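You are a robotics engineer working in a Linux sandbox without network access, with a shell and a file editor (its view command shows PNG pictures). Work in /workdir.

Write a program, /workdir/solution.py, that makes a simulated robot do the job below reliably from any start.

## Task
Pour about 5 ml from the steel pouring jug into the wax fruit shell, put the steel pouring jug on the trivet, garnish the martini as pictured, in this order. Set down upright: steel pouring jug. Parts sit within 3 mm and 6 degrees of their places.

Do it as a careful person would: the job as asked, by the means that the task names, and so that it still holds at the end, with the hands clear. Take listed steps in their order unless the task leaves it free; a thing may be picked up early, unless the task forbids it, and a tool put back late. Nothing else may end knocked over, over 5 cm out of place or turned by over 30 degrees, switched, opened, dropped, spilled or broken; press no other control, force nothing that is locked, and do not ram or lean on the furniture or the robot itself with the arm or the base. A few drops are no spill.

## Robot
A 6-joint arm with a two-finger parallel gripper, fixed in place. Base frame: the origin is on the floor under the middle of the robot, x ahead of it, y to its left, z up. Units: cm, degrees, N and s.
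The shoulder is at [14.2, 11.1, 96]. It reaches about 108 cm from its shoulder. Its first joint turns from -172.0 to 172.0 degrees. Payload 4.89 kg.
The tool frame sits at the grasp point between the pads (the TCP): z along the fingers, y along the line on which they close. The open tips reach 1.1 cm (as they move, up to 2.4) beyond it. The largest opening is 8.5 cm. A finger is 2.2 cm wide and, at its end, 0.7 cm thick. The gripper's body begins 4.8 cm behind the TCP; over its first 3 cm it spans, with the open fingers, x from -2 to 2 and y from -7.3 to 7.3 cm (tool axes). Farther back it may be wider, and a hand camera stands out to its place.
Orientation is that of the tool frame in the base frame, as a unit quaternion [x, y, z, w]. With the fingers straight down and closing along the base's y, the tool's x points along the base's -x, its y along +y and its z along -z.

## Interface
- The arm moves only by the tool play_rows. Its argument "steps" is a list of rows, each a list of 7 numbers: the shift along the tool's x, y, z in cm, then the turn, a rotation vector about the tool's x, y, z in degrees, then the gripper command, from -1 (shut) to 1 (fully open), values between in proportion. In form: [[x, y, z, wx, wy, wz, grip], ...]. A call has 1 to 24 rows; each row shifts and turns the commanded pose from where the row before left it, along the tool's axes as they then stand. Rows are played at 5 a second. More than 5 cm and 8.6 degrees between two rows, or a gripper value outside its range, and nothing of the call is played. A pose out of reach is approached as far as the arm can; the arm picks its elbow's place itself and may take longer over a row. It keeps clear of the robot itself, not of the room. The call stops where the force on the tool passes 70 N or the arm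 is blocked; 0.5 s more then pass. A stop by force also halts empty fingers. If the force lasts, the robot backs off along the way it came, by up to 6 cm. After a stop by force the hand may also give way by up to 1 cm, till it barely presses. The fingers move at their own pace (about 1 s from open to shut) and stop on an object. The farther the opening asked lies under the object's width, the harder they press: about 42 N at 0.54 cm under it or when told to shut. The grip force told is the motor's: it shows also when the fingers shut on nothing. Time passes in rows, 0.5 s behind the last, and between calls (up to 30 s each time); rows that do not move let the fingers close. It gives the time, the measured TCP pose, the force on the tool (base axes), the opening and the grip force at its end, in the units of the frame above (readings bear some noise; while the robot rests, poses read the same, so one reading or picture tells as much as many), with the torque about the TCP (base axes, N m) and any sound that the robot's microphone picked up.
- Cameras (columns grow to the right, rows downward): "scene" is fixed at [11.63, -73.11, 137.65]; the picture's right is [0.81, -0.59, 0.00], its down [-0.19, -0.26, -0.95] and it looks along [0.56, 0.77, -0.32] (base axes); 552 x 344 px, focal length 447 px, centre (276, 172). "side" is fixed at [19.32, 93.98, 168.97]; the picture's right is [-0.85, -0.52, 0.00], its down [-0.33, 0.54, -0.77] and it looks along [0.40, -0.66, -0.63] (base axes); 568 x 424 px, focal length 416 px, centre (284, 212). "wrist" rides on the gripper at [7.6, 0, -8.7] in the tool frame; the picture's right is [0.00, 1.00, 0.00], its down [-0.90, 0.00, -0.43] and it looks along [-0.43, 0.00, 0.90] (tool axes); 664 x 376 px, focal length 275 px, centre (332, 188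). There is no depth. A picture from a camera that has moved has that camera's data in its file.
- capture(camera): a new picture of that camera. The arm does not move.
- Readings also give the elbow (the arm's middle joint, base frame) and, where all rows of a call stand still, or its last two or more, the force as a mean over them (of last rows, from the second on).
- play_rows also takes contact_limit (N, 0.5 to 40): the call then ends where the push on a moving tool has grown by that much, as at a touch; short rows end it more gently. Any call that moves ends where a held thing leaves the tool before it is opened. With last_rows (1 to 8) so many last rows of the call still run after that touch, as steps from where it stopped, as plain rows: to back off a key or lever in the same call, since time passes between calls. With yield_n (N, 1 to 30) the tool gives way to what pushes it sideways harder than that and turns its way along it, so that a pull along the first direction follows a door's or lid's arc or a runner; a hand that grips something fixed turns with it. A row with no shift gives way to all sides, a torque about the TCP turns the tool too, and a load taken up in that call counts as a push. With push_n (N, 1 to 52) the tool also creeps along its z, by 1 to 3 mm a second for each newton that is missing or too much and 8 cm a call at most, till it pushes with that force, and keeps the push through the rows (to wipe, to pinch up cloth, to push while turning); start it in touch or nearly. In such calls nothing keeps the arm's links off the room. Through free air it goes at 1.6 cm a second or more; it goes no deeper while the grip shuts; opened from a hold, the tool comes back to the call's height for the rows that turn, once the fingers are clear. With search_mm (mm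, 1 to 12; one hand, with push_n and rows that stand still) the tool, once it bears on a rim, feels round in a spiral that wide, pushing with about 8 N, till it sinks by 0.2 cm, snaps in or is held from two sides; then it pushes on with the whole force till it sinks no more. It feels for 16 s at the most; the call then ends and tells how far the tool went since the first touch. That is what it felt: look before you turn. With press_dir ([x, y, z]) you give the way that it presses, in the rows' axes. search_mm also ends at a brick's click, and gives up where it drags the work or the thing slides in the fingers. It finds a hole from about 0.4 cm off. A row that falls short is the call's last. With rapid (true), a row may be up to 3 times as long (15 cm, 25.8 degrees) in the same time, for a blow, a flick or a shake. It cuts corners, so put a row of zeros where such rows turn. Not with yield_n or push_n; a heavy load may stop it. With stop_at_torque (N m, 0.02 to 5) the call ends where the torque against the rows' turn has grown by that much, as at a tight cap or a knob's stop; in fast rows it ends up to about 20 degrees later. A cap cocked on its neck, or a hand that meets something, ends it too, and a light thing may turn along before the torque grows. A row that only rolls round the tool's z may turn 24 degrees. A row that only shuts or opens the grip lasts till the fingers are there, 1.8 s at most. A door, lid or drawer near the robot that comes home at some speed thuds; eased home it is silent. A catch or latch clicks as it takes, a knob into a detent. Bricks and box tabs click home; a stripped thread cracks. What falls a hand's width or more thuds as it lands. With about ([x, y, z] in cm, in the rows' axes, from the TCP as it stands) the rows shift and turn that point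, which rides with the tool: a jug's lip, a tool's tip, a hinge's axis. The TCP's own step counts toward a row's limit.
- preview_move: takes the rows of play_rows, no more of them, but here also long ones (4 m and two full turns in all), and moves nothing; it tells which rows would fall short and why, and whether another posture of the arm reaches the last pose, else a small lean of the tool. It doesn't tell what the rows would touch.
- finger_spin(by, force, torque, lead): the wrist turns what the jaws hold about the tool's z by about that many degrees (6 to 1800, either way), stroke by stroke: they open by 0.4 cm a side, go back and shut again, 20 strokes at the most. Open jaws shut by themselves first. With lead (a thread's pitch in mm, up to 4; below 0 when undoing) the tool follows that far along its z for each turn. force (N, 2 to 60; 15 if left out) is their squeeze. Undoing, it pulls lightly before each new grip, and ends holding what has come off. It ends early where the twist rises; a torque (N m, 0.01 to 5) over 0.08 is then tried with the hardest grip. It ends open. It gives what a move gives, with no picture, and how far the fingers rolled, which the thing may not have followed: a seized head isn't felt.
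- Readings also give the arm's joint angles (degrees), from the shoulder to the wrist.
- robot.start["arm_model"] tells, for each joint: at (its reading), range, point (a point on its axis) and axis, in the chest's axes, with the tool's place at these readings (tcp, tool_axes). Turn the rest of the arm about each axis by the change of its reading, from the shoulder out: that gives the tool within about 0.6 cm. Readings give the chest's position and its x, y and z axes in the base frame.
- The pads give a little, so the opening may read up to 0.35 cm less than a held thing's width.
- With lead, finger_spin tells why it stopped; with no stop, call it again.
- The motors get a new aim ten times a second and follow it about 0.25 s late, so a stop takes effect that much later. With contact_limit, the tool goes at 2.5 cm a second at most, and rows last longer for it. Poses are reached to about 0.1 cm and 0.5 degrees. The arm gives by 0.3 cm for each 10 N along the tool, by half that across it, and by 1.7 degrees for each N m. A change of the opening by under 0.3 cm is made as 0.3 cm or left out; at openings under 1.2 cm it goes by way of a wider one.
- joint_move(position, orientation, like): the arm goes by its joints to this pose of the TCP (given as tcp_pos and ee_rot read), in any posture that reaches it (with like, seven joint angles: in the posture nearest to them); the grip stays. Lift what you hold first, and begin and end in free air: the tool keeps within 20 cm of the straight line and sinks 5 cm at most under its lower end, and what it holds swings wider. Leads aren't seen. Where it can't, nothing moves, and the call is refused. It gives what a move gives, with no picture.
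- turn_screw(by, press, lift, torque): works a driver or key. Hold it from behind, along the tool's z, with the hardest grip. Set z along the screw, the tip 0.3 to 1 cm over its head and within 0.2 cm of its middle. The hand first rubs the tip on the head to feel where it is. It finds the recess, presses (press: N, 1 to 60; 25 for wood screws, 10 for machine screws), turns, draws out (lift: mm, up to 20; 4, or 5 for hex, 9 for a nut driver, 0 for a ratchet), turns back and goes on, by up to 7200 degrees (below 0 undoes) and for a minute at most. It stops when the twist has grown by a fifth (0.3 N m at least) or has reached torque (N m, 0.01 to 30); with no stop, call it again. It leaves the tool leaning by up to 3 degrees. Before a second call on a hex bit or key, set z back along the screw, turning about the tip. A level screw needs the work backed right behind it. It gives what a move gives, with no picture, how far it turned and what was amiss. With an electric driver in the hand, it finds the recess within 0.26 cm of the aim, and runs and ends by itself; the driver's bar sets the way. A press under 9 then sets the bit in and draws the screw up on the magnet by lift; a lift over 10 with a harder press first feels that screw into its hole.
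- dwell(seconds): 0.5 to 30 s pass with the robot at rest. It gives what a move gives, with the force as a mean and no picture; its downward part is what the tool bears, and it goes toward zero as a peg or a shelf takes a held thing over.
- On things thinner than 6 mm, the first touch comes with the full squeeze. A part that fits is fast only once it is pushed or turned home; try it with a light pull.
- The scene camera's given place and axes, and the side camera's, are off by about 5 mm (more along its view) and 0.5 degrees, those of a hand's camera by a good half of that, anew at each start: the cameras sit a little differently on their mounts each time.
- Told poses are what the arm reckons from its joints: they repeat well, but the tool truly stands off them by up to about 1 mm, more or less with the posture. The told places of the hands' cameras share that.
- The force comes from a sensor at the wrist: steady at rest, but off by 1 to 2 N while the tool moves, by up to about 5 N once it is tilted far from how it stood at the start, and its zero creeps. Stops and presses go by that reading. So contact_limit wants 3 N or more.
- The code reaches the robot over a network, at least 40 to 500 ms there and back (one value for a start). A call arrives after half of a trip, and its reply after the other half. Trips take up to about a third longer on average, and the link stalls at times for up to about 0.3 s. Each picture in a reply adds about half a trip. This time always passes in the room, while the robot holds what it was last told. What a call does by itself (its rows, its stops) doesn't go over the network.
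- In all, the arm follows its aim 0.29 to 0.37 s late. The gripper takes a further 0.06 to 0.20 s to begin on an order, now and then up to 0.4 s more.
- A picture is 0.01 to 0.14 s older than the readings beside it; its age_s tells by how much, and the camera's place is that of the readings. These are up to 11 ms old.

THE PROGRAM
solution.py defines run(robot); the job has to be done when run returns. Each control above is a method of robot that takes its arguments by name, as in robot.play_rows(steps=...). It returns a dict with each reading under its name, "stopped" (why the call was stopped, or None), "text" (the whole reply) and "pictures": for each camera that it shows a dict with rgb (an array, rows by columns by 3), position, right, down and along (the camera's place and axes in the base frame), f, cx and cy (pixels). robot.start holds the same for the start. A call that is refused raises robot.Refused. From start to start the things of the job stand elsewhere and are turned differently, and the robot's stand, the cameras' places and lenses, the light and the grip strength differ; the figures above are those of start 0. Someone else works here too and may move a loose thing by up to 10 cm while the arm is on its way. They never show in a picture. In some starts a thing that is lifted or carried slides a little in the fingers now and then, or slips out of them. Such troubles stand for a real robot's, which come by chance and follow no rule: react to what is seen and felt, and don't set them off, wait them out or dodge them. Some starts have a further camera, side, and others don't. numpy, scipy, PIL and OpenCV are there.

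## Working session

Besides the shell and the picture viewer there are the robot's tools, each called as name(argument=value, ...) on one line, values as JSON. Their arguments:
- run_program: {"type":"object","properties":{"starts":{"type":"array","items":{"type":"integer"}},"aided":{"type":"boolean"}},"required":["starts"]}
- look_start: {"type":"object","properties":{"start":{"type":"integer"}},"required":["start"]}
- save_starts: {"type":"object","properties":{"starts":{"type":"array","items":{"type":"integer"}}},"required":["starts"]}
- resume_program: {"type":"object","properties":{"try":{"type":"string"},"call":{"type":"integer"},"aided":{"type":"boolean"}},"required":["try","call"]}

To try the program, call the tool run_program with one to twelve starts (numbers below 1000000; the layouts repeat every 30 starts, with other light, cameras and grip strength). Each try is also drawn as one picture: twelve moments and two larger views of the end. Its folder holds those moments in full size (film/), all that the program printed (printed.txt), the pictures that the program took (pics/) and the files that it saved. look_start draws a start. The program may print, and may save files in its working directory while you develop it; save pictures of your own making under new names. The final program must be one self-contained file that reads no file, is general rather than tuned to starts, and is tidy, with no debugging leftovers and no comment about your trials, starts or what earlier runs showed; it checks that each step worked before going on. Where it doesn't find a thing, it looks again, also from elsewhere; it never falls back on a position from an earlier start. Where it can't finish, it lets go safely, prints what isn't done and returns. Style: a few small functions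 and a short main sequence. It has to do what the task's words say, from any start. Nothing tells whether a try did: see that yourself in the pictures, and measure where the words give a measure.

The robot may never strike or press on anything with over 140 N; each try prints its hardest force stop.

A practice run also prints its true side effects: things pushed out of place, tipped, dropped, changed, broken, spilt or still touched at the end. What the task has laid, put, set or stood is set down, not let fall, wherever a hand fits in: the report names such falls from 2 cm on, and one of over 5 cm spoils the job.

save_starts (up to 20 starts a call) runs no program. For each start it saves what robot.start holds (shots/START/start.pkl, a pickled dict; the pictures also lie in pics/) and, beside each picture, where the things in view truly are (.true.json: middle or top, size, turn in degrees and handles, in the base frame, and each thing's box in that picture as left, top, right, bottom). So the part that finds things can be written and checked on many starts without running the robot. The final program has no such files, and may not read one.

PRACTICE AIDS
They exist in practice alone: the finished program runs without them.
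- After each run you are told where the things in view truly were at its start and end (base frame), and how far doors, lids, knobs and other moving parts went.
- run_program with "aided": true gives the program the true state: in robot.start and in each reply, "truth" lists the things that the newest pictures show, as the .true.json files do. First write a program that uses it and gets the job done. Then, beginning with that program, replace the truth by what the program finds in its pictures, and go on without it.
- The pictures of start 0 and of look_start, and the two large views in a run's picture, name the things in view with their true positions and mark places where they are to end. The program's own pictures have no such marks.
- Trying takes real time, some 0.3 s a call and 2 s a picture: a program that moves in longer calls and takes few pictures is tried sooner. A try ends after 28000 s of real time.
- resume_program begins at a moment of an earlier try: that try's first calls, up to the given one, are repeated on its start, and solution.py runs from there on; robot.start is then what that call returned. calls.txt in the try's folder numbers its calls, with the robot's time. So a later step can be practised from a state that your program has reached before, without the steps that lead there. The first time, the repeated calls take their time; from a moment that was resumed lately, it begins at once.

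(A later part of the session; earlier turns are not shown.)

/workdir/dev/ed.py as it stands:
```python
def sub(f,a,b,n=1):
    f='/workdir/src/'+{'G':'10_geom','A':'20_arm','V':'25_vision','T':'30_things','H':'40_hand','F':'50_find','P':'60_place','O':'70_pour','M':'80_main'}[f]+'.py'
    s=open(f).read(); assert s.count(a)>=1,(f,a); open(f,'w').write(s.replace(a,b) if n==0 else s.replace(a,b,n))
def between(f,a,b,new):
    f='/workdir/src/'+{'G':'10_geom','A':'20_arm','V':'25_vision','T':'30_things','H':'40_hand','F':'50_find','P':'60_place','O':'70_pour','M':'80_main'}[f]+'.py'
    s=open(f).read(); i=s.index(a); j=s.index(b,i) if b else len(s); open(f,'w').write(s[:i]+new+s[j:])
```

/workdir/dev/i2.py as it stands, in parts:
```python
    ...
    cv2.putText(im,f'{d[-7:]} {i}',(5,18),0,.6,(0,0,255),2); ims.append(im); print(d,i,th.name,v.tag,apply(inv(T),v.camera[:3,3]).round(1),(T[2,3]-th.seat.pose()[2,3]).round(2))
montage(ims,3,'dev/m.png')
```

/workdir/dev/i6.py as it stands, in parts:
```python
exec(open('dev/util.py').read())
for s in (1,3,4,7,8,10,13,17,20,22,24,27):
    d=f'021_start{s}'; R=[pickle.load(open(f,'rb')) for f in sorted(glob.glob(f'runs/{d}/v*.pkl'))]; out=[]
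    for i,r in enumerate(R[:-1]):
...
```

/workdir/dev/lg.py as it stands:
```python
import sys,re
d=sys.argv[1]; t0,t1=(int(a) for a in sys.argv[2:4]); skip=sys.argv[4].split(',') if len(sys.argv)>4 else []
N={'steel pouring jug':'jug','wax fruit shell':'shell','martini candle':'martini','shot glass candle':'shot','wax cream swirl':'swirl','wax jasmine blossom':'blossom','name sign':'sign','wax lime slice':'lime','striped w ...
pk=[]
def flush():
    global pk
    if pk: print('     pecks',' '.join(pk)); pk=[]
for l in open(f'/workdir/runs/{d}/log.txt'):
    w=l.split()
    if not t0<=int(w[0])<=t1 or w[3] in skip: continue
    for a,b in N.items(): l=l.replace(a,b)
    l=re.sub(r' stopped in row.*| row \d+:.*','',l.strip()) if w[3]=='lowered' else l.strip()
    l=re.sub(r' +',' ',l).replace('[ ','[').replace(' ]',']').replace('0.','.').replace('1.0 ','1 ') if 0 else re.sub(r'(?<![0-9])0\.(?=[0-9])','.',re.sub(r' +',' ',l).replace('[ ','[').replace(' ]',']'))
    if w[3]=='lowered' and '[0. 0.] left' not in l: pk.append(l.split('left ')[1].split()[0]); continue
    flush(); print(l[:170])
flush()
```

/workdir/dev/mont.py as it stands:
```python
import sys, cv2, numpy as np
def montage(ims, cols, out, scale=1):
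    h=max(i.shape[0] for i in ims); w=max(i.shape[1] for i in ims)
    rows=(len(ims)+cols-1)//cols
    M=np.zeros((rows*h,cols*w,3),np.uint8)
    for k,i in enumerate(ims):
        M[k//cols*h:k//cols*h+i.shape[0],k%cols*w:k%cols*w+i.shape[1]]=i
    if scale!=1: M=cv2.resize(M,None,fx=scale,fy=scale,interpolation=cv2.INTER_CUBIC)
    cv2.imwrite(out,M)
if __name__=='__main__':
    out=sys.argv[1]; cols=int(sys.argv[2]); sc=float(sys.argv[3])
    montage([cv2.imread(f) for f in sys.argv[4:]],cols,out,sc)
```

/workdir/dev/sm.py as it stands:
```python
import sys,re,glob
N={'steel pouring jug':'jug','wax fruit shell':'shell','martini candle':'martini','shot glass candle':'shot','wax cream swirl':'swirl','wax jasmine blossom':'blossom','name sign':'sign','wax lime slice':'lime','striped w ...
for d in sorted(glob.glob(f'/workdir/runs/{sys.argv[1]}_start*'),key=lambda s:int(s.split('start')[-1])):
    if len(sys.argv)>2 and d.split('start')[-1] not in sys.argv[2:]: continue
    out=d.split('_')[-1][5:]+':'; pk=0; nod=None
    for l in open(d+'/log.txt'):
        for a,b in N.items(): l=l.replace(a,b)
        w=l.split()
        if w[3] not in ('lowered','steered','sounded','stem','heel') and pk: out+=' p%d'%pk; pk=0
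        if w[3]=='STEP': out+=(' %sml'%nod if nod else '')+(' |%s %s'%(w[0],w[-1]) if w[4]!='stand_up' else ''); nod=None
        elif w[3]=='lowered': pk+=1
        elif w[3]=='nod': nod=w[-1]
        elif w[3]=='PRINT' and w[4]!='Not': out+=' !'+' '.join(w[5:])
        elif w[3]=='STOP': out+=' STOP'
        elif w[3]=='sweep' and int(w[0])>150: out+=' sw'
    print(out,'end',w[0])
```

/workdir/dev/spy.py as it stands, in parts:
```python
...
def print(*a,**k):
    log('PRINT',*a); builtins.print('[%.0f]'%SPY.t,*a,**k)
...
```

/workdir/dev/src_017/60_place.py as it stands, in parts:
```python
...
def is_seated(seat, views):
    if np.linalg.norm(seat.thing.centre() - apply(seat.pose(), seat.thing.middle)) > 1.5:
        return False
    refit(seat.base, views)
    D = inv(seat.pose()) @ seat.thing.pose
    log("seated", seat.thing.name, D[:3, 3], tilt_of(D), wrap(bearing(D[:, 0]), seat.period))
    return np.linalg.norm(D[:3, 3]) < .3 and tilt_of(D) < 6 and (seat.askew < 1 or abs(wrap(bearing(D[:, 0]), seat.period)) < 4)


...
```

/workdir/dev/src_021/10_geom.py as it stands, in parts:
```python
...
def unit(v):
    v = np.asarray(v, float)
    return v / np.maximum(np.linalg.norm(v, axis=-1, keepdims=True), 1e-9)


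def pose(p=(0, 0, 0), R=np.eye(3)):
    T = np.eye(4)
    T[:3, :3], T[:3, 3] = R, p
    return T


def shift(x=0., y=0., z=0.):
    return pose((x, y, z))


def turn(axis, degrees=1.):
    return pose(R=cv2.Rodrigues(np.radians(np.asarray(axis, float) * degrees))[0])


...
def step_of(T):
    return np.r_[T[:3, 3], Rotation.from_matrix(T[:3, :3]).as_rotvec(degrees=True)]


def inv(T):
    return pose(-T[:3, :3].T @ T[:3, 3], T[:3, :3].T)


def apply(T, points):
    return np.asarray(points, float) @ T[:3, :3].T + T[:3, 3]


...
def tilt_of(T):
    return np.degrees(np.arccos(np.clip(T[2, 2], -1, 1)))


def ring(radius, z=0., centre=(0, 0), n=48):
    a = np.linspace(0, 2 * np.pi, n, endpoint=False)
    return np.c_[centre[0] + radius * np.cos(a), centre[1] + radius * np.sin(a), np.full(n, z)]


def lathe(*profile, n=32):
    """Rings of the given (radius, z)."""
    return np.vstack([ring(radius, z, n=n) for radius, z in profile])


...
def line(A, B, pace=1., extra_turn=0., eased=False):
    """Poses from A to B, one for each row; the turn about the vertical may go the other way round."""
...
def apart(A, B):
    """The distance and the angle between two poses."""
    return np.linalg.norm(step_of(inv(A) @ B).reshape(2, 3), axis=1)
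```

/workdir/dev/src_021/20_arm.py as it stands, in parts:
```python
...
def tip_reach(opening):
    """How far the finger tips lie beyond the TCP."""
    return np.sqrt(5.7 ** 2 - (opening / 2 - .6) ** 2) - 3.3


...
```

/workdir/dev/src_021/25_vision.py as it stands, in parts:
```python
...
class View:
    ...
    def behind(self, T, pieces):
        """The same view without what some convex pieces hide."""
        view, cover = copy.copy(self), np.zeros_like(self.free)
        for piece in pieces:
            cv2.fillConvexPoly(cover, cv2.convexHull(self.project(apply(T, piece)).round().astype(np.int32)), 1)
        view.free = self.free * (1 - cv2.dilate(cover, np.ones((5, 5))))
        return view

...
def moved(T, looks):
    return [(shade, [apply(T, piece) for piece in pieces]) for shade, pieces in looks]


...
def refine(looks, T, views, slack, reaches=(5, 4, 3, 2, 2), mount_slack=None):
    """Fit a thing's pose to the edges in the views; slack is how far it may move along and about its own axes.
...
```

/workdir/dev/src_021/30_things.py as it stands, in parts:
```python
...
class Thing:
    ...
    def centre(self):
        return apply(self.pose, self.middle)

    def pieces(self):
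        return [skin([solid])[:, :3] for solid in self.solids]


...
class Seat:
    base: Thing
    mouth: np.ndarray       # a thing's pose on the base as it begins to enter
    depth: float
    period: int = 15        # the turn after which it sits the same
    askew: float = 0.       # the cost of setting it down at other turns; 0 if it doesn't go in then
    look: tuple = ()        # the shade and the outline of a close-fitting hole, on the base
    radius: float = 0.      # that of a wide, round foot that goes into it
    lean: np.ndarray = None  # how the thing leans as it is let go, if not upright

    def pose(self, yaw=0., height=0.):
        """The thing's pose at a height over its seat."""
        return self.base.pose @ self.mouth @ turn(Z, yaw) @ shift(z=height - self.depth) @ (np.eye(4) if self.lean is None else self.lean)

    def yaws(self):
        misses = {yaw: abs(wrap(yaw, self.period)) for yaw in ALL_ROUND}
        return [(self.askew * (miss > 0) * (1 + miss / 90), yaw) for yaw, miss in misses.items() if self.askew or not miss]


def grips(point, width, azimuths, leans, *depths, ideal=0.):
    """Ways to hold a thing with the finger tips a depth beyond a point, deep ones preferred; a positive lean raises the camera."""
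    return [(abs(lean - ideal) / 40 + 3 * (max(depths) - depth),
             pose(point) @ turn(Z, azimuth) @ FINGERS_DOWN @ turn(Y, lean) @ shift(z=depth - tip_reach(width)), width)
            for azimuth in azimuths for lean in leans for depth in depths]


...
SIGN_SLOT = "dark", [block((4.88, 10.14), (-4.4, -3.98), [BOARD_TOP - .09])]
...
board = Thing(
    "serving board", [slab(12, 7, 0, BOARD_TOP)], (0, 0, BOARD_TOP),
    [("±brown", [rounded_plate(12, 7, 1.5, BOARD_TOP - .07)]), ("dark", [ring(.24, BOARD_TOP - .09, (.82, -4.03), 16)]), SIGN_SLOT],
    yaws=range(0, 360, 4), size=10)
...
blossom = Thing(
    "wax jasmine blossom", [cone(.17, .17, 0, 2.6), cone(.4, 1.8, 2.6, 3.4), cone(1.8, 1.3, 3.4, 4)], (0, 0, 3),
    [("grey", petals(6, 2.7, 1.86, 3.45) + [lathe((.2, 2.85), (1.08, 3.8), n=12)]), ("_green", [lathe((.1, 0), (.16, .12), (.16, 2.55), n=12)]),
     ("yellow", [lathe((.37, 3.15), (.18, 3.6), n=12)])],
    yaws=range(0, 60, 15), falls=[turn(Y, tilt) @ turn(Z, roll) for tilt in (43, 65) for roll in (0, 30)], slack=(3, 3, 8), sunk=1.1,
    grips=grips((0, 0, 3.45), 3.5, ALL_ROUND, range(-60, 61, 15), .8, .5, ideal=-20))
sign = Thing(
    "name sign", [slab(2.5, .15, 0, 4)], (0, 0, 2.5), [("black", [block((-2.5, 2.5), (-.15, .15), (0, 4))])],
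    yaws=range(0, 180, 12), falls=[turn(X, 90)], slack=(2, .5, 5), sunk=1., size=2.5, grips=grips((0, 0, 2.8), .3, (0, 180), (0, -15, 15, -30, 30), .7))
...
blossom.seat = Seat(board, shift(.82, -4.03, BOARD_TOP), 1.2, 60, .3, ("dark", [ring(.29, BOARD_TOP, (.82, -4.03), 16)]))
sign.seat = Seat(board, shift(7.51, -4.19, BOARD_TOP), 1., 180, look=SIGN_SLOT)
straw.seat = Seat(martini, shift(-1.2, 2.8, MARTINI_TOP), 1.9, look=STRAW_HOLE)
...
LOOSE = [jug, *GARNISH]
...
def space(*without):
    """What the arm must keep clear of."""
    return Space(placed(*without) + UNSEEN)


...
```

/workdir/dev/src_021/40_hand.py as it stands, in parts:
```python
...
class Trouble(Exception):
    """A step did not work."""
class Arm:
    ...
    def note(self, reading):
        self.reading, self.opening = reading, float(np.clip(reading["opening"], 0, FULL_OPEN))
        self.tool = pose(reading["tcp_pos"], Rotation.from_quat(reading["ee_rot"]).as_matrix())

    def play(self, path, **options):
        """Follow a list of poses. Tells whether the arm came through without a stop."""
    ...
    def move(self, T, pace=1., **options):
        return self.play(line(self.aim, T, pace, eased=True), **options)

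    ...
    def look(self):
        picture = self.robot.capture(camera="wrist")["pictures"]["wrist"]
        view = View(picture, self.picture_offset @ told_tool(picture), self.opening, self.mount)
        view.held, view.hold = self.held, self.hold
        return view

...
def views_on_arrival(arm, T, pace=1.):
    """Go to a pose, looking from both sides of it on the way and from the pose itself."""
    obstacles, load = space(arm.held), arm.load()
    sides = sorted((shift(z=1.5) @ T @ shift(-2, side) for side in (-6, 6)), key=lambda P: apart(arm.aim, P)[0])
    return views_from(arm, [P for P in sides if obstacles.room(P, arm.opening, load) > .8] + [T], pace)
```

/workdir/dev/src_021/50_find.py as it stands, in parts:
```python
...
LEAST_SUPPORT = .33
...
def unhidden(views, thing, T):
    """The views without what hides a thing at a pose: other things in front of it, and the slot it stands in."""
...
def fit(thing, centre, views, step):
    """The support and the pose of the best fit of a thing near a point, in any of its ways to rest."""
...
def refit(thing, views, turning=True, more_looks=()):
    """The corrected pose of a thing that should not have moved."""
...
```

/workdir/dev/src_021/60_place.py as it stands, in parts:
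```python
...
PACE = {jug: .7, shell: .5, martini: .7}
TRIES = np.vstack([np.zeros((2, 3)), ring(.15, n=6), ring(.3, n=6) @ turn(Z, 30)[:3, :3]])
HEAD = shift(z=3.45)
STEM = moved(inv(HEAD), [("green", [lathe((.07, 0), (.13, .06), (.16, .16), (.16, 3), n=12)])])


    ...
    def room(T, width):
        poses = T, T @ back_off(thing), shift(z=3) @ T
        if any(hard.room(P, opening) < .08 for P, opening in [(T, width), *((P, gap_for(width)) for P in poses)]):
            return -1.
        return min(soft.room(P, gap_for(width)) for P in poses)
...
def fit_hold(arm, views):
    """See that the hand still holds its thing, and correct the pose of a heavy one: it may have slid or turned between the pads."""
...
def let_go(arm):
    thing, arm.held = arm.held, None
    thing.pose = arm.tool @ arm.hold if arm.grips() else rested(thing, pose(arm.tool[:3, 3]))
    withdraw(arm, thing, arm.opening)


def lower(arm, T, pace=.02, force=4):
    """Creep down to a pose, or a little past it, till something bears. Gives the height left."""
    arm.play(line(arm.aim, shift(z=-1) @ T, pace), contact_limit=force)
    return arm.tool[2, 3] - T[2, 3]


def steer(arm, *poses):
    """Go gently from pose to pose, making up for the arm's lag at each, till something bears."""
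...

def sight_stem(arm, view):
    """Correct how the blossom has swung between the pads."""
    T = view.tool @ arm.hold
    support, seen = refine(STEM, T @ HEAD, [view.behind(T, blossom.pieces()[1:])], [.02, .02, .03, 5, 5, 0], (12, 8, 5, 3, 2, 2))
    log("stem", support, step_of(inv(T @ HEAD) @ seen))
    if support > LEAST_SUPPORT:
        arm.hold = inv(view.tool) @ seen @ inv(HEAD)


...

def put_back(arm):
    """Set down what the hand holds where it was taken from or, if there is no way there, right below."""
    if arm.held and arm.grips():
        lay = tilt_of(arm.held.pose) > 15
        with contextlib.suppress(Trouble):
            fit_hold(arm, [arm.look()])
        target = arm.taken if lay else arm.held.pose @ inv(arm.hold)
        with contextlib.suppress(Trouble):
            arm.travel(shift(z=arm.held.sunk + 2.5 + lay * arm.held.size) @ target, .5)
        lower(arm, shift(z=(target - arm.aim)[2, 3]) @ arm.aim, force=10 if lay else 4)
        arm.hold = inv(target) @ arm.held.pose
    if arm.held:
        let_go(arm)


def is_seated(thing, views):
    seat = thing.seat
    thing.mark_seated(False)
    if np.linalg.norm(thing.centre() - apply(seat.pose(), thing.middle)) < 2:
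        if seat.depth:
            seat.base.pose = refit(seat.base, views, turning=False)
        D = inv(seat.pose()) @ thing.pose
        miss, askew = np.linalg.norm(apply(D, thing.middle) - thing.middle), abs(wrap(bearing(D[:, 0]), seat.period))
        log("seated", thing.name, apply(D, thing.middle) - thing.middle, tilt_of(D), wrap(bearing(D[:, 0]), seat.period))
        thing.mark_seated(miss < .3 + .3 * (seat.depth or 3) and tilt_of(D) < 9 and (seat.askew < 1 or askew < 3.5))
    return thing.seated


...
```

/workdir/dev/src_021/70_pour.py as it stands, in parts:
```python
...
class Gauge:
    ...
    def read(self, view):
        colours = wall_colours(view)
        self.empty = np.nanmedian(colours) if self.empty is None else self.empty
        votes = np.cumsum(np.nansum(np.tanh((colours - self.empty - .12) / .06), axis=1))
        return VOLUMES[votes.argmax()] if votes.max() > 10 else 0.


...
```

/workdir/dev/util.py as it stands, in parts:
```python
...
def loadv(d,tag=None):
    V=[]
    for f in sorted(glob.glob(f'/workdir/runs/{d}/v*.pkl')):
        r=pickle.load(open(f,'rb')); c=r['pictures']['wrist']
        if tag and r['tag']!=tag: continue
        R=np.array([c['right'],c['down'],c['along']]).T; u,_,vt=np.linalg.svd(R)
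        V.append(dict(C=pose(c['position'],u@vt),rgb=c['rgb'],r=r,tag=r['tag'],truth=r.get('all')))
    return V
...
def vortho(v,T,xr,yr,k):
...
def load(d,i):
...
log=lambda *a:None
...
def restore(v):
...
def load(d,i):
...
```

```bash
cd /workdir && python dev/lg.py 021_start24 480 900 steered,sweep | cut -c1-140 | head -60; for r in 017 019; do python dev/sm.py $r | cut -c1-420; done
```

```text
480 v118 c290 lowered swirl [0. 0.] left .10 [.04 -.01] [-.1 0. 1.2]
489 v122 c299 inspect swirl .49 [.07 .04 -.1] .00
489 v122 c299 refit shot .36 [-.01 -.05 0. -0. -0. -0.] 3
489 v122 c299 seated swirl [.11 .07 0.] .24 3.12
489 v122 c299 STEP assemble blossom
496 v125 c305 inspect blossom .66 [.21 .11 .04] 64.54
496 v125 c305 plan blossom 1.84 [.52 .52 -4.73 11.78 -28.43 43.95] [3.5 180.]
508 v127 c310 refit blossom .63 [.01 -.05 0. -.05 -.43 -.28] 2
512 v127 c312 gripped blossom [-.06 -.03 .04 -.26 .23 .03] 3.48 20.30 [.6 -.9 .7]
514 v127 c313 lifted 3.48 20.10 [.9 -1. -1.1]
533 v130 c321 refit board .73 [.06 -.08 0. -0. -0. 0.] 2
538 v131 c324 stem .68 [0. 0. 0. -1.33 -.05 0.]
538 v131 c324 sounded blossom .11 .27 [.02 -.05 .01]
546 v131 c328 lowered blossom [0. 0.] left -.04 [-.02 -.02] [-.1 2.1 .9]
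554 v135 c337 inspect blossom .38 [-.02 .1 .04] .20
554 v135 c337 refit board .66 [-.02 .03 -0. 0. 0. 0.] 3
554 v135 c337 seated blossom [.1 -.03 -0.] .20 -.20
554 v135 c337 STEP assemble sign
562 v138 c343 inspect sign .77 [.08 .15 -0.] 1.52
562 v138 c343 plan sign 1.60 [-.84 -0. -4.26 -46.59 -0. -173.87] [.3 0.]
570 v141 c350 refit sign .73 [-0. .12 -0. 1.3 -0. -.35] 3
574 v141 c352 gripped sign [-.03 .04 .03 .1 -.11 -.27] .29 29.40 [0. 2. .9]
575 v141 c353 lifted .29 29.70 [.2 1.6 -.3]
578 v142 c355 STOP stopped in row 7: the held thing left the tool; the commanded pose is now the measured one None .00 26.00
578 v142 c355 PRINT the arm was held up on its way
585 v145 c363 inspect sign .25 [-2.75 -1.15 1.55] 88.89
598 v151 c375 inspect sign .22 [3.36 -1.19 .09] 89.55
603 v154 c381 inspect sign .36 [-1.98 -2.17 .02] 89.30
603 v154 c381 PRINT no way to get hold of the sign
603 v154 c381 STEP assemble straw
608 v157 c387 inspect straw .44 [.07 .01 -0.] .67
608 v157 c387 plan straw .35 [-0. .34 -7.13 15.69 -15.69 89.] [.6 195.]
614 v159 c392 refit straw .36 [.05 -.01 -0. .02 -.01 -0.] 2
617 v159 c394 gripped straw [-.03 -.03 -.03 -.08 .12 0.] .60 33.40 [.5 1.8 .2]
619 v159 c395 lifted .60 33.00 [.4 1.3 -.1]
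627 v163 c402 refit martini .73 [.02 .08 0. 0. -0. 0.] 3
632 v164 c405 sounded straw .07 .28 [-.06 .06 0.]
641 v164 c409 lowered straw [0. 0.] left .01 [.06 .04] [-.1 1.1 1.2]
649 v168 c418 inspect straw .49 [-.02 .04 -.01] .17
649 v168 c418 refit martini .71 [-.07 -.03 0. -0. 0. -0.] 3
649 v168 c418 seated straw [.08 -.02 -0.] .17 -6.83
649 v168 c418 STEP assemble lime
654 v171 c424 inspect lime .60 [.12 -0. -0.] 1.17
654 v171 c424 plan lime .76 [-0. 0. -4.09 0. 0. 0.] [.6 180.]
663 v174 c431 refit lime .72 [-.02 .01 0. .24 -0. -2.32] 3
666 v174 c433 gripped lime [-.02 -.01 .06 0. -.27 .21] .60 33.20 [-.3 .2 .5]
668 v174 c434 lifted .60 33.00 [-.3 -.1 -.4]
670 v175 c436 STOP stopped in row 7: the held thing left the tool; the commanded pose is now the measured one None .00 27.90
670 v175 c436 PRINT the arm was held up on its way
678 v178 c444 inspect lime .00 [-1.69 -.34 0.] .00
694 v184 c456 inspect lime .23 [.46 -1.07 2.33] 109.91
717 v193 c474 inspect lime .37 [.61 -.57 -0.] .66
717 v193 c474 plan lime .53 [-0. 0. -4.09 0. 0. 0.] [.6 180.]
725 v196 c481 refit lime .48 [-.13 .01 0. .06 0. .01] 3
729 v196 c483 gripped lime [-.09 -.08 0. .2 .23 -.18] .60 33.80 [.1 -.3 .2]
730 v196 c484 lifted .60 34.30 [.5 -.1 -.3]
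739 v200 c491 refit martini .70 [.03 0. 0. -0. 0. 0.] 3
745 v201 c494 sounded lime -.61 .61 [.01 -.12 0.]
753 v201 c498 lowered lime [0. 0.] left -.00 [.02 -.01] [.1 .8 1.]
762 v205 c507 inspect lime .58 [-.23 .16 0.] 2.97
0: p19 !martini does not go in p4 p4 p6 sw sw p1 p2 p2 p19 !sign does not go in !way to get hold of the sign !board is not where it was !martini is not where it was !martini is not where it was !martini is not where it was !martini is not where it was !martini is not where it was !martini is not where it was !martini is not where it was !martini is not where it was !martini is not where it was end 1306
4: p1 p19 !martini does not go in p1 !martini is not where it was STOP !arm was stopped: stopped in row 6: the force on the tool passed its limit at 70 N (the readings are from after the stop); the commanded pose is now the measured one p19 !shot does not go in p1 p1 p14 p5 p1 p1 !sign does not sit right p1 p1 p19 !sign does not go in p1 p1 sw !board is not where it was !martini is not where it was !martini is not wh
5: sw sw sw sw sw sw !jug was not found sw sw sw sw sw sw sw sw sw sw sw sw sw !place to look from sw sw sw sw sw sw sw sw sw sw sw sw sw sw p19 !martini does not go in sw p19 !martini does not go in sw p19 !martini does not go in p1 p1 !shot is not where it was p1 p3 p19 !sign does not go in p10 p10 p3 !sign does not sit right p19 !sign does not go in !way to get hold of the straw !way to get hold of the straw !way 
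12: sw sw sw sw sw sw sw p1 p19 !martini does not go in p19 !martini does not go in p19 !martini does not go in !clear way for the arm !clear way for the arm !clear way for the arm p1 p19 !blossom does not go in p19 !blossom does not go in p4 p4 p1 p1 p1 p1 !straw does not sit right p1 p1 p1 !straw does not sit right p1 p1 p1 !straw does not sit right p5 p5 p1 !lime does not sit right !way to get hold of the shell !w
0: |0 survey |80 calibrate |107 pour 4.74ml |229 park_jug p1 |255 martini p1 |312 shot p7 |388 swirl p1 |428 blossom p1 |481 sign p1 |519 straw p1 |560 lime p1 |605 shell p36 !shell does not go in |861 clear_away end 861
1: |0 survey |87 calibrate |119 pour 4.63ml |251 park_jug p1 |277 martini !board is not where it was !board is not where it was |448 clear_away end 452
2: |0 survey |86 calibrate |117 pour 4.97ml |226 park_jug p1 |250 martini p8 |348 shot sw p1 |404 swirl p1 |448 blossom p35 !blossom does not go in p1 |776 sign p35 !sign does not go in |1035 clear_away end 1035
5: |0 survey |91 calibrate |123 pour !jug has slid in the fingers 4.97ml |522 park_jug p1 |546 martini p8 |644 shot p1 |693 swirl p1 |747 blossom p8 |848 sign p1 |889 straw |889 clear_away end 889
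7: |0 survey |142 calibrate |173 pour 5.31ml |300 park_jug p1 p1 |374 martini !martini has slipped in the fingers !martini has slipped in the fingers |475 clear_away end 478
9: |0 survey |94 calibrate |128 pour 5.54ml |267 park_jug p1 |294 martini p8 p2 p3 |516 shot p7 |602 swirl p1 |654 blossom p7 |758 sign p7 |843 straw p1 |892 lime |892 clear_away end 892
13: |0 survey |81 calibrate !board is not where it was |140 pour 4.74ml |250 park_jug p1 p1 |322 martini p22 p3 |554 shot p5 |620 swirl STOP !swirl did not come up sw sw sw sw sw sw sw p1 |815 blossom p35 !blossom does not go in |1121 clear_away end 1121
14: |0 survey |140 calibrate |168 pour 5.31ml |303 park_jug p1 |332 martini p3 p2 |453 shot p1 |501 swirl p1 |555 blossom p1 |606 sign STOP !sign did not come up p5 |704 straw p5 |778 lime p1 |824 shell p29 |1041 clear_away ! end 1041
15: |0 survey |89 calibrate |123 pour 6.01ml |264 park_jug p1 p1 |336 martini p7 |439 shot p35 |694 swirl p1 |749 blossom p1 |804 sign p1 |849 straw p1 |896 lime |896 clear_away end 896
17: |0 survey |92 calibrate |126 pour 5.66ml |249 park_jug p1 p1 |328 martini p1 p11 |526 shot p1 |569 swirl p1 |622 blossom p35 !blossom does not go in |943 clear_away end 943
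26: |0 survey sw |193 calibrate |232 pour 4.86ml |373 park_jug p1 p1 p1 |509 martini p2 |594 shot p1 |654 swirl p1 |717 blossom p3 |807 sign p36 !sign does not go in |1138 clear_away end 1138
27: |0 survey |135 calibrate |171 pour 4.74ml |310 park_jug p1 |341 martini !martini has slipped in the fingers !martini has slipped in the fingers |483 clear_away end 486
```

```bash
cd /workdir && cat > dev/i7.py <<'EOF'
exec(open('dev/util.py').read())
ims=[]
for s in (1,3,10,13,24):
    d=f'021_start{s}'; c={1:[],-1:[]}
    for f in sorted(glob.glob(f'runs/{d}/v*.pkl')):
        r=pickle.load(open(f,'rb')); t={x['name']:x for x in r.get('truth',[])}.get('name sign')
        if not t or r['held']=='name sign' or t['tilt']>5: continue
        T=pose(t['centre'])@turn(Z,t['yaw']); q=apply(inv(T),r['pictures']['wrist']['position'])
        c[int(np.sign(q[1]))].append((abs(q[1])/np.linalg.norm(q)**3,int(f[-7:-4]),T))
    for side in (-1,1):
        if not c[side]: ims.append(np.zeros((276,336,3),np.uint8)); continue
        _,i,T=max(c[side],key=lambda a:a[0]); v=load(d,i)
        im=vortho(v,T@turn(Z,90+90*side)@turn(X,90)@shift(z=.15),(-2.8,2.8),(-2.3,2.3),60); im=(255*(im/255)**.6).astype(np.uint8)
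        cv2.putText(im,f'{s} {i} side {side}',(5,18),0,.6,(0,0,255),2); ims.append(im)
montage(ims,4,'dev/m.png')
EOF
python dev/i7.py
```

```text
(no output)
```

View /workdir/dev/m.png

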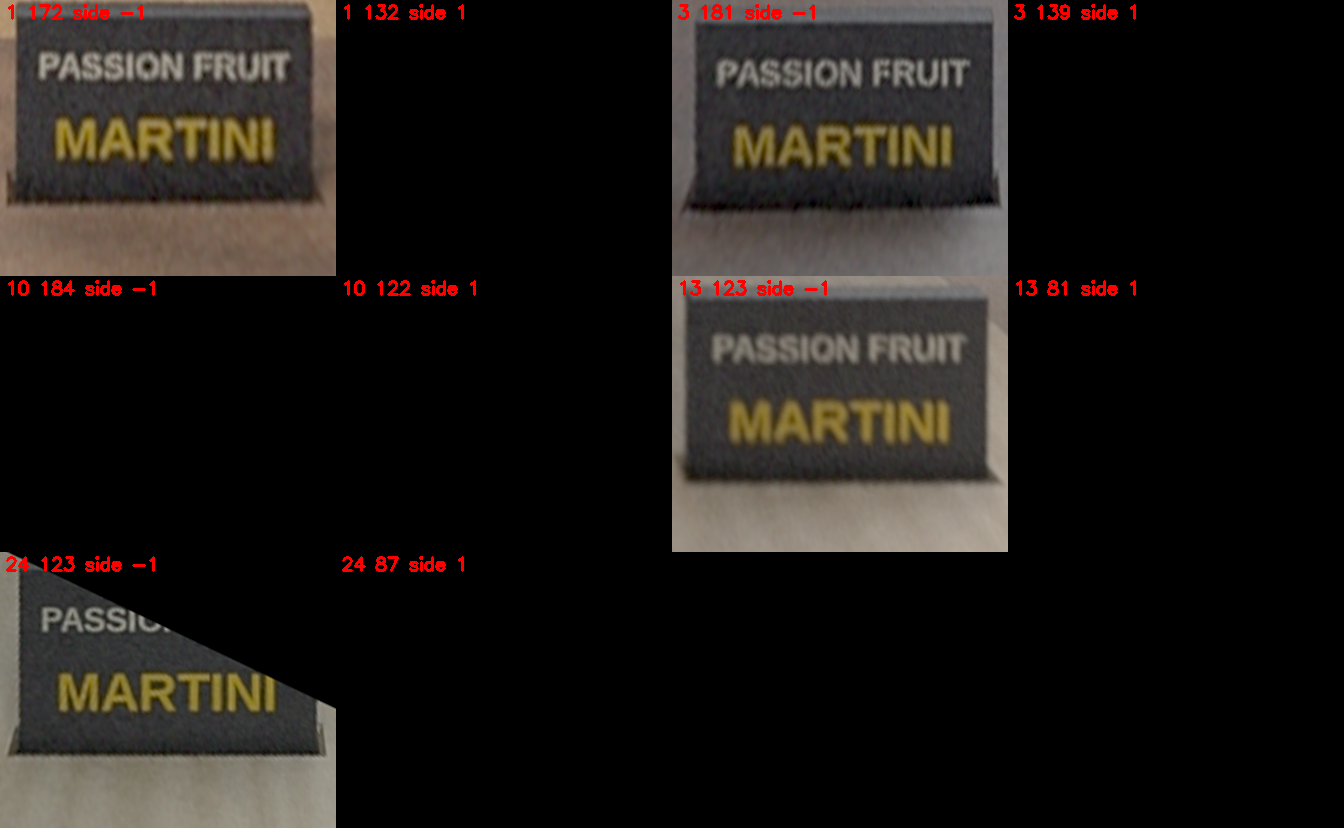

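```bash
cd /workdir && python - <<'EOF'
s=open('dev/i7.py').read()
s=s.replace("        c[int(","        p=r['pictures']['wrist']; u=np.array([p['right'],p['down'],p['along']])@(T[:3,3]-p['position'])\n        if u[2]<3 or abs(u[0]/u[2])>1.05 or not -.3<u[1]/u[2]<.55: continue\n        c[int(").replace("(1,3,10,13,24)","(1,3,4,8,10,13,17,22)")
s=s.replace("f'{s} {i} side {side}'","f'{s} {i} side {side} y{v.truth[sign.name][\"yaw\"]-v.truth[board.name][\"yaw\"]:.0f}'")
open('dev/i7.py','w').write(s)
EOF
python dev/i7.py; ls runs/021_start10 | grep -v '^v' | head; ls start0/pics pics | head -20
```

```text
calls.txt
film
film.png
log.txt
pics
printed.txt
solution.py
pics:

start0/pics:
000_scene.json
000_scene.png
000_side.json
000_side.png
000_wrist.json
000_wrist.png
```

View /workdir/dev/m.png

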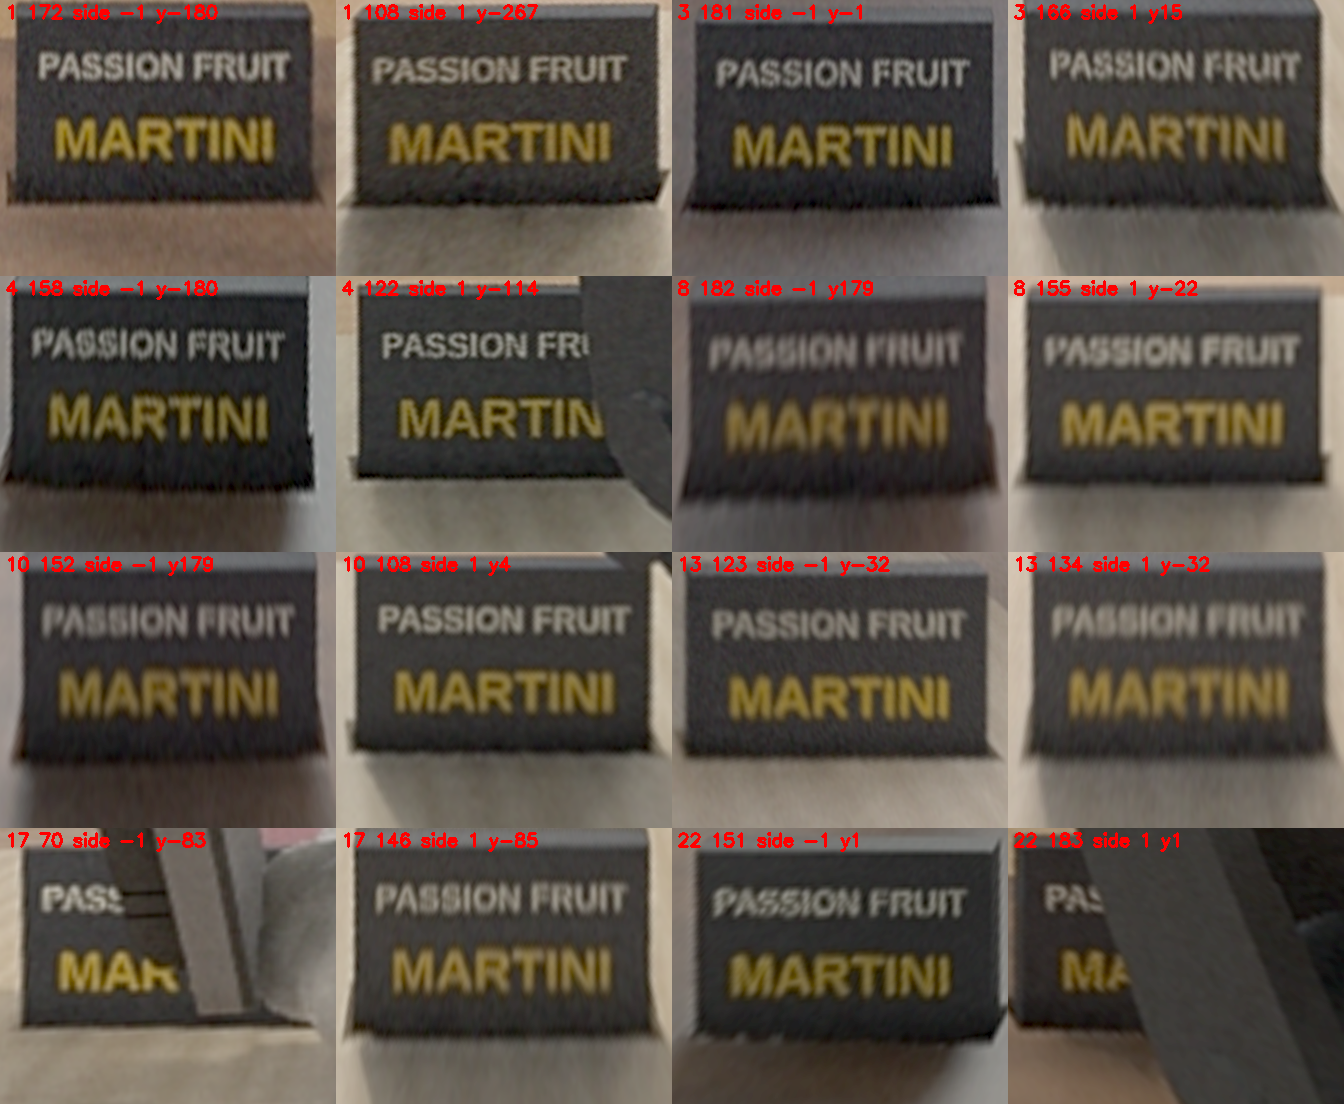

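```bash
cd /workdir && cat > dev/i8.py <<'EOF'
exec(open('dev/util.py').read())
res={}
for s in (1,3,4,7,8,10,13,17,20,22,24,27):
    d=f'021_start{s}'; ev=[]
    for l in open(f'runs/{d}/log.txt'):
        w=l.split()
        if w[3]=='seated': ev.append((int(w[1][1:]),next(t for t in LOOSE if t.name in l)))
    for i,th in ev:
        V=[load(d,j) for j in (i-2,i-1,i)]; restore(V[-1]); seat=th.seat
        try:
            _,th.pose=fit(th,th.centre(),V,(11+2.1*th.size)/45)
            if seat.depth: seat.base.pose=refit(seat.base,V,True)
        except Trouble: print('fail',s,th.name); continue
        sup,T=refine(th.looks,th.pose,list(unhidden(V,th,th.pose)),[.3,.3,.3,3,3,3],(6,5,4,3,2,2))
        D=inv(seat.pose())@T; t=V[-1].truth[th.name]
        res.setdefault(th.name,[]).append('%d:%d/%d/%.0f(%d,%d)'%(s,100*np.linalg.norm((apply(D,th.middle)-th.middle)[:2]),100*(apply(D,th.middle)-th.middle)[2],tilt_of(D),round(10*(t['centre'][2]-t['size'][2]/2-seat.pose()[2,3])),t['tilt']))
for k,v in res.items(): print(k,' '.join(v))
EOF
OMP_NUM_THREADS=1 python dev/i8.py
```

```text
steel pouring jug 1:5/-8/2(1,0) 3:22/10/1(1,0) 4:6/18/0(0,0) 7:16/6/1(1,0) 8:6/13/1(0,0) 10:11/1/0(1,0) 13:14/7/0(1,0) 17:16/4/0(1,0) 20:7/6/2(0,0) 22:7/-9/0(1,0) 24:11/-12/2(1,0) 27:10/2/1(0,0)
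martini candle 1:23/8/1(0,0) 3:30/-1/1(0,0) 4:22/9/1(0,0) 4:18/13/1(0,0) 7:25/4/1(0,0) 7:30/0/1(0,0) 8:29/0/2(0,0) 8:21/2/2(0,0) 10:30/-4/2(0,0) 13:21/-2/2(0,0) 17:22/3/1(0,0) 17:31/8/1(0,0) 20:20/11/1(0,0) 20:24/4/1(0,0) 22:31/-5/1(0,0) 24:6/9/0(0,0) 27:10/1/2(0,0) 27:11/5/1(0,0)
shot glass candle 1:17/8/1(0,0) 3:5/22/1(0,0) 4:13/35/0(0,0) 7:10/-5/1(0,0) 8:4/0/1(0,0) 10:7/-11/1(0,0) 13:7/-1/1(0,0) 17:11/-1/0(0,0) 20:6/27/1(0,0) 22:11/-4/0(0,0) 24:7/23/0(0,0) 27:15/3/1(0,0)
wax cream swirl 1:8/26/2(1,0) 3:9/17/2(1,0) 4:17/30/2(1,0) 7:2/20/2(1,0) 8:11/24/3(1,0) 10:21/24/2(1,0) 13:21/22/2(1,0) 17:11/22/3(1,0) 20:4/27/3(1,0) 22:13/15/1(1,0) 24:4/17/2(1,0) 27:9/24/2(1,0)
wax jasmine blossom 1:6/6/0(0,0) 3:29/-1/3(0,4) 4:11/7/6(0,6) 7:23/3/4(0,4) 8:15/8/2(0,3) 10:12/3/4(0,3) 13:3/9/3(0,0) 17:24/3/4(0,4) 20:8/10/0(0,0) 22:23/1/3(0,3) 24:9/3/1(0,0) 27:13/6/1(0,0)
name sign 1:5/-3/2(-1,0) 3:12/-41/2(0,0) 4:22/-8/4(0,0) 8:2/-3/0(0,0) 10:2/-29/1(0,0) 13:7/-51/4(0,0) 20:52/9/1(5,12) 22:10/-27/2(0,0)
striped wax straw 1:9/0/0(0,0) 3:2/0/1(1,0) 4:4/10/0(1,0) 10:4/0/2(1,0) 13:7/-1/1(1,0) 20:3/3/1(1,0) 22:8/-2/0(1,0) 24:5/4/0(1,0)
wax lime slice 3:4/9/3(0,0) 4:11/32/1(1,0) 10:6/13/2(1,0) 13:10/7/3(1,0) 20:8/8/2(1,0) 22:16/7/2(1,0) 24:22/13/10(1,9)
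wax fruit shell 3:10/5/0(1,0) 4:21/14/6(1,0) 10:9/16/0(1,0) 13:11/18/2(1,0) 20:36/10/5(1,0) 20:14/13/1(1,0) 22:41/5/1(1,0) 22:18/6/1(1,1) 24:4/16/0(1,0)
```

```bash
cd /workdir && cat dev/ed.py && python - <<'EOF'
exec(open('dev/ed.py').read())
sub(P,'''TRIES = np.vstack([np.zeros((2, 3)), ring(.15, n=6), ring(.3, n=6) @ turn(Z, 30)[:3, :3]])
HEAD = shift(z=3.45)
STEM = moved(inv(HEAD), [("green", [lathe((.07, 0), (.13, .06), (.16, .16), (.16, 3), n=12)])])
''','''TRIES_ACROSS = np.outer((0, 0, 1, -1, 2, -2, 3, -3), .11 * Y)
TRIES_ROUND = np.vstack([np.zeros((2, 3)), ring(.15, n=6), ring(.3, n=6) @ turn(Z, 30)[:3, :3]])
STEM = [("green", [lathe((.07, 0), (.13, .06), (.16, .16), (.16, 3), n=12)])]
''')
between(P,'def sight_stem(','def put_back(','''def sight_foot(arm, view):
    """Correct how a light thing has swung between the pads."""
    T, pivot = view.tool @ arm.hold, shift(z=inv(arm.hold @ shift(z=-1))[2, 3] * 0 + apply(inv(arm.hold), tip_reach(arm.opening) * Z)[2] + .6)
    looks, view, give = (STEM, view.behind(T, blossom.pieces()[1:]), .02) if arm.held is blossom else (arm.held.looks, view, .1)
    support, seen = refine(moved(inv(pivot), looks), T @ pivot, [view], [give, give, .03, 5, 5, 0], (12, 8, 5, 3, 2, 2))
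    log("stem", support, step_of(inv(T @ pivot) @ seen))
    if support > LEAST_SUPPORT:
        arm.hold = inv(view.tool) @ seen @ inv(pivot)


def sound(arm, seat, yaw, across):
    """Touch down beside a seat. That tells how high the held thing is, and a picture then shows it level with the hole."""
    T = seat.pose(yaw, seat.depth) @ inv(arm.hold)
    T = pose(across * np.copysign(.8, across @ (T @ arm.hold - T @ arm.mount)[:3, 3])) @ T
    arm.move(shift(z=1) @ T, .25, contact_limit=6)
    height = lower(arm, T)
    arm.hold = inv(arm.tool) @ shift(z=-height) @ arm.tool @ arm.hold
    before, support = seat.base.pose, 0.
    view = arm.look()
    if arm.held.sunk:
        if arm.held is blossom or tilt_of(arm.held.pose) > 15:
            sight_foot(arm, view)
        support, seat.base.pose = refine([seat.look], seat.base.pose, list(unhidden([view], seat.base, seat.base.pose)), [.1, .1, .03, 0, 0, 0], (4, 3, 2, 2))
    log("sounded", arm.held.name, height, support, (seat.base.pose - before)[:3, 3])
    arm.move(shift(z=.8) @ arm.aim, .25)


def heel_in(arm, seat, T, along):
    """Dip one end of a long or wide foot into its hole, push it to the wall there and right it. Gives the pose to lower it to, if it went in."""
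    mouth, tilt, dip = shift(z=seat.depth) @ T, min(12, 32 / seat.radius), .6 * seat.depth

    def heeled(way, angle, ahead, height):
        edge = pose((mouth @ arm.hold)[:3, 3] + seat.radius * way)
        return pose(ahead * way + height * Z) @ edge @ turn(np.cross(Z, way), angle) @ inv(edge) @ mouth

    def room_for(way):
        P = heeled(way, tilt, -.5, -dip)
        return min(space(arm.held).room(P, arm.opening), space(arm.held, seat.base).room(P, arm.opening, arm.load()))
    way = max((along, -along), key=lambda way: min(room_for(way), 1) + .1 * way @ T[:3, 2])
    steer(arm, heeled(way, tilt, -.5, .6), heeled(way, tilt, -.5, .3))
    f0 = np.array(arm.reading["force"])
    arm.play(line(arm.aim, heeled(way, tilt, -.5, -dip), .02), contact_limit=7, **GIVE)
    note("dip", arm, heeled(way, tilt, -.5, -dip), way, f0)
    if arm.tool[2, 3] < heeled(way, tilt, 0, -.2)[2, 3]:
        arm.play(line(arm.aim, heeled(way, tilt, .4, -dip), .025), contact_limit=3)
        ahead = way @ (arm.tool - heeled(way, tilt, 0, -dip))[:3, 3]
        note("push", arm, heeled(way, tilt, 0, -dip), way, f0)
        arm.move(heeled(way, 0, ahead + .05, -dip), .15, contact_limit=9)
        note("right", arm, heeled(way, 0, ahead, -dip), way, f0)
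        if apart(arm.tool, T)[1] < 2:
            arm.aim = arm.tool
            return shift(z=(T - arm.tool)[2, 3]) @ arm.tool


def enter(arm, seat, yaw, offset):
    """Lower the held thing into its seat, a little along and across from where that seems to be. Tells whether it went in."""
    across = unit((seat.pose(yaw) if seat.period == 180 else arm.aim)[:3, 1] * (1, 1, 0))
    along = np.cross(across, Z)
    if seat.look:
        sound(arm, seat, yaw, across)
    T = pose(offset @ [along, across, Z]) @ seat.pose(yaw) @ inv(arm.hold)
    if not arm.grips() or space(arm.held).room(T, arm.opening) < -.15:
        raise Trouble(f"the {arm.held.name} has slipped in the fingers")
    if seat.radius:
        T = heel_in(arm, seat, T, along)
    else:
        steer(arm, *(shift(z=seat.depth + above) @ T for above in ((.6, .3) if seat.look else (1.2, .8))))
    left = 9 if T is None else lower(arm, T, min(.012 + .008 * seat.depth, .025), 8 if seat.look else 4)
    log("lowered", arm.held.name, offset[:2], "left", left, (arm.tool - (arm.tool if T is None else T))[:2, 3], arm.reading["force"])
    return left < (.25 if seat.look else 1.2)


def line_up(arm, seat, yaw):
    """Bring the held thing over its seat, and look at both."""
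    def tool(height):
        return seat.pose(yaw, height) @ inv(arm.hold)
    for _ in range(3):
        views = views_on_arrival(arm, tool(seat.depth + 2.5), PACE.get(arm.held, 1.))
        fit_hold(arm, views)
        if apart(arm.aim, tool(seat.depth + 2.5))[1] < 8 or space(arm.held).room(tool(0), arm.opening) < -.15:
            break
    if seat.depth:
        seat.base.pose = refit(seat.base, views, arm.held is not martini, [seat.look] * (arm.held is martini))


def insert(arm, seat, yaw):
    """Carry the held thing to a seat and leave it there, trying round the place if it lands on the rim."""
    for offset in TRIES_ACROSS if seat.radius or seat.period == 180 else TRIES_ROUND:
        line_up(arm, seat, yaw)
        if enter(arm, seat, yaw, offset):
            return let_go(arm)
        arm.move(shift(z=seat.depth + 1) @ arm.aim, .25)
    raise Trouble(f"the {arm.held.name} does not go in")


''')
sub(P,'''shift(z=inv(arm.hold @ shift(z=-1))[2, 3] * 0 + apply(inv(arm.hold), tip_reach(arm.opening) * Z)[2] + .6)''','''shift(z=apply(inv(arm.hold), (tip_reach(arm.opening) - .6) * Z)[2])''')
sub(P,'refit(seat.base, views, turning=False)','refit(seat.base, views)')
sub(P,'miss < .3 + .3 * (seat.depth or 3) and tilt_of(D) < 9','miss < (.5 if seat.depth else 1.2) and tilt_of(D) < 8')
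sub(T,'''1., 180, look=SIGN_SLOT)''','''1., 180, look=SIGN_SLOT, radius=2.5)''')
sub(T,'''radius: float = 0.      # that of a wide, round foot that goes into it''','''radius: float = 0.      # half the length of a long or wide foot that goes into it''')
EOF
grep -n "seat.pose\|def nudge" src/60_place.py | head -3; cat dev/mock2.py
```

```text
def sub(f,a,b,n=1):
    f='/workdir/src/'+{'G':'10_geom','A':'20_arm','V':'25_vision','T':'30_things','H':'40_hand','F':'50_find','P':'60_place','O':'70_pour','M':'80_main'}[f]+'.py'
    s=open(f).read(); assert s.count(a)>=1,(f,a); open(f,'w').write(s.replace(a,b) if n==0 else s.replace(a,b,n))
def between(f,a,b,new):
    f='/workdir/src/'+{'G':'10_geom','A':'20_arm','V':'25_vision','T':'30_things','H':'40_hand','F':'50_find','P':'60_place','O':'70_pour','M':'80_main'}[f]+'.py'
    s=open(f).read(); i=s.index(a); j=s.index(b,i) if b else len(s); open(f,'w').write(s[:i]+new+s[j:])
39:            way = effort(arm.aim, A) + 1.5 * effort(A, seat.pose(yaw) @ grip)
44:            room = min(room, at_seat(seat.pose(yaw) @ grip, width), 1.5)
129:    sides = [seat.pose(yaw, seat.depth) @ inv(arm.hold) @ shift(y=side) for side in (.8, -.8)]
import sys,os,time,glob,traceback
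sys.path.insert(0,'/workdir/dev')
from mock import *
def one(k,verbose=False):
    G={}
    for f in sorted(glob.glob('/workdir/src/[1-8]*.py')): exec(compile(open(f).read(),f,'exec'),G)
    g=type('g',(),{k:staticmethod(v) if callable(v) else v for k,v in G.items() if not k.startswith('__')})
    m=Mock(k,G); T={t['name']:t for t in m.start['truth']}; true={}
    for th in g.THINGS:
        t=T.get(th.name)
        if t and 'centre' in t and 'size' in t and th not in(g.leaflet,g.trivet,g.garnish_board):
            P=g.pose(t['centre'])@g.turn(g.Z,t['yaw'])@g.turn(g.Y,t['tilt'])@g.shift(z=-t['size'][2]/2)
            if th is g.jug: P=P@g.shift(2.15)
            if th is g.lime: P=P@g.turn(g.Z,90)
            if th is g.martini and t['tilt']>10: P=g.shift(z=.05+90-g.apply(P,np.vstack(th.pieces()))[:,2].min())@P
            true[th]=pickle.load(open('/workdir/dev/lying.pkl','rb')).get(k,{}).get(th.name,P)
    c=T['trivet'].get('top') or T['trivet']['centre']
    true[g.trivet]=g.shift(c[0],c[1],90); true[g.leaflet]=g.shift(c[0]-3,c[1]+63,90); true[g.garnish_board]=true[g.sign]@g.shift(-6.5,8.5,-.4)
    true.setdefault(g.straw,true[g.sign]@g.shift(1.9,17,-.2))
    out=[]; 
    G['log']=lambda *a: (verbose and print(round(m.t),*a), a[0]=='heel' and a[1]<.4 and out.append('heel%.1f'%a[1]), a[0]=='plan' and os.environ.get('PLAN') and out.append('%s:%.1f'%(a[1].split()[-1][:4] if 'candle' not in a[1] else a[1][:4],a[2])))
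    G['print']=lambda *a: (lambda x: x in out or out.append(x))('!'+' '.join(map(str,a)).replace('no way to get hold of the','HOLD'))
    G['sweep']=lambda th,*a,**k:[(.8,true[th])]
    G['fit']=lambda th,*a,**k:(.8,true[th])
    G['refit']=lambda th,*a,**k:th.pose
    G['refine']=lambda L,T,*a,**k:(.8,T)
    G['fit_hold']=lambda *a,**k:None; G['follow_lip']=lambda a,v:v; G['wall_colours']=lambda *a:None; G['mount_by_pads']=lambda v:g.MOUNT
    def read(s,*a): s.n=getattr(s,'n',0)+1; return s.n*.8
    G['Gauge'].read=read
    def lower(arm,P,*a,**k): arm.move(P); return 0.
    G['lower']=lower
    lg=G['let_go']
    def let_go(arm):
        th=arm.held; true[th]=arm.tool@arm.hold; m.w=0; lg(arm)
    G['let_go']=let_go
    pk=G['pick']; m.w=0
    def pick(arm,th,grip,width,*a): m.w=width; pk(arm,th,grip,width,*a)
    G['pick']=pick
    rep=m.rep
    def rep2(stopped=None): m.o=max(m.o,m.w); return rep(stopped)
    m.rep=rep2
    pl=G['plan']; seen=set()
    def plan(arm,th,seat):
        try: return pl(arm,th,seat)
        except G['Trouble']:
            if th.name not in seen and os.environ.get('WHY'):
                seen.add(th.name); R=[]
                for c,Gp,w in th.grips:
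                    A=th.pose@Gp
                    if abs(A[2,1])>.3: continue
                    r=[(g.Space(g.placed(th)).room(P,o),i,P,o) for i,(P,o) in enumerate([(A,w),(A,w+1.6),(A@g.back_off(th),w+1.6),(g.shift(z=3)@A,w+1.6)])]
                    R.append((min(r,key=lambda x:x[0]),Gp,w))
                (r,i,P,o),Gp,w=max(R,key=lambda x:x[0][0])
                who=min([(g.Space([(t.pose,t.solids)],0).room(P,o),t.name) for t in g.THINGS if t is not th and t.pose is not None]+[(g.Space([]).room(P,o),'table')])
                out.append('\n   WHY %s best %.2f stage %d %s seat %.2f tilt %d'%(th.name,r,i,who[1],max(g.access(th,seat.base)(seat.pose(y)@Gp,w) for _,y in seat.yaws()),g.tilt_of(Gp@g.FINGERS_DOWN)))
            raise
    G['plan']=plan
    rt=G['route']
    def route(A,B,o,load,ob,pace):
        r=rt(A,B,o,load,ob,pace)
        if r is None and verbose:
            print('NOROUTE',[f.name for f in traceback.extract_stack()[5:-1]],A[:3,3],g.joints(A),ob.room(A,o,load),B[:3,3],g.joints(B),ob.room(B,o,load)); pickle.dump((A,B,o,load,{t.name:t.pose for t in g.THINGS},ob.__dict__),open(f'/tmp/nr{k}.pkl','wb')); raise SystemExit
        return r
    G['route']=route
    t0=time.time()
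    try: G['run'](m)
    except Exception: out.append(traceback.format_exc()[-600:])
    return 'start %d t %d pics %d cpu %d '%(k,m.t,m.pics,time.time()-t0)+' '.join(out)
if __name__=='__main__':
    np.set_printoptions(precision=2,suppress=True,linewidth=200)
    ks=[int(a) for a in sys.argv[1:] if a!='-v'] or range(30)
    if '-v' in sys.argv: print(one(ks[0],True))
    else:
        import multiprocessing as mp
        with mp.Pool(2) as p:
            for r in p.imap(one,ks): print(r,flush=True)Traceback (most recent call last):
  File "<stdin>", line 2, in <module>
NameError: name 'P' is not defined
```

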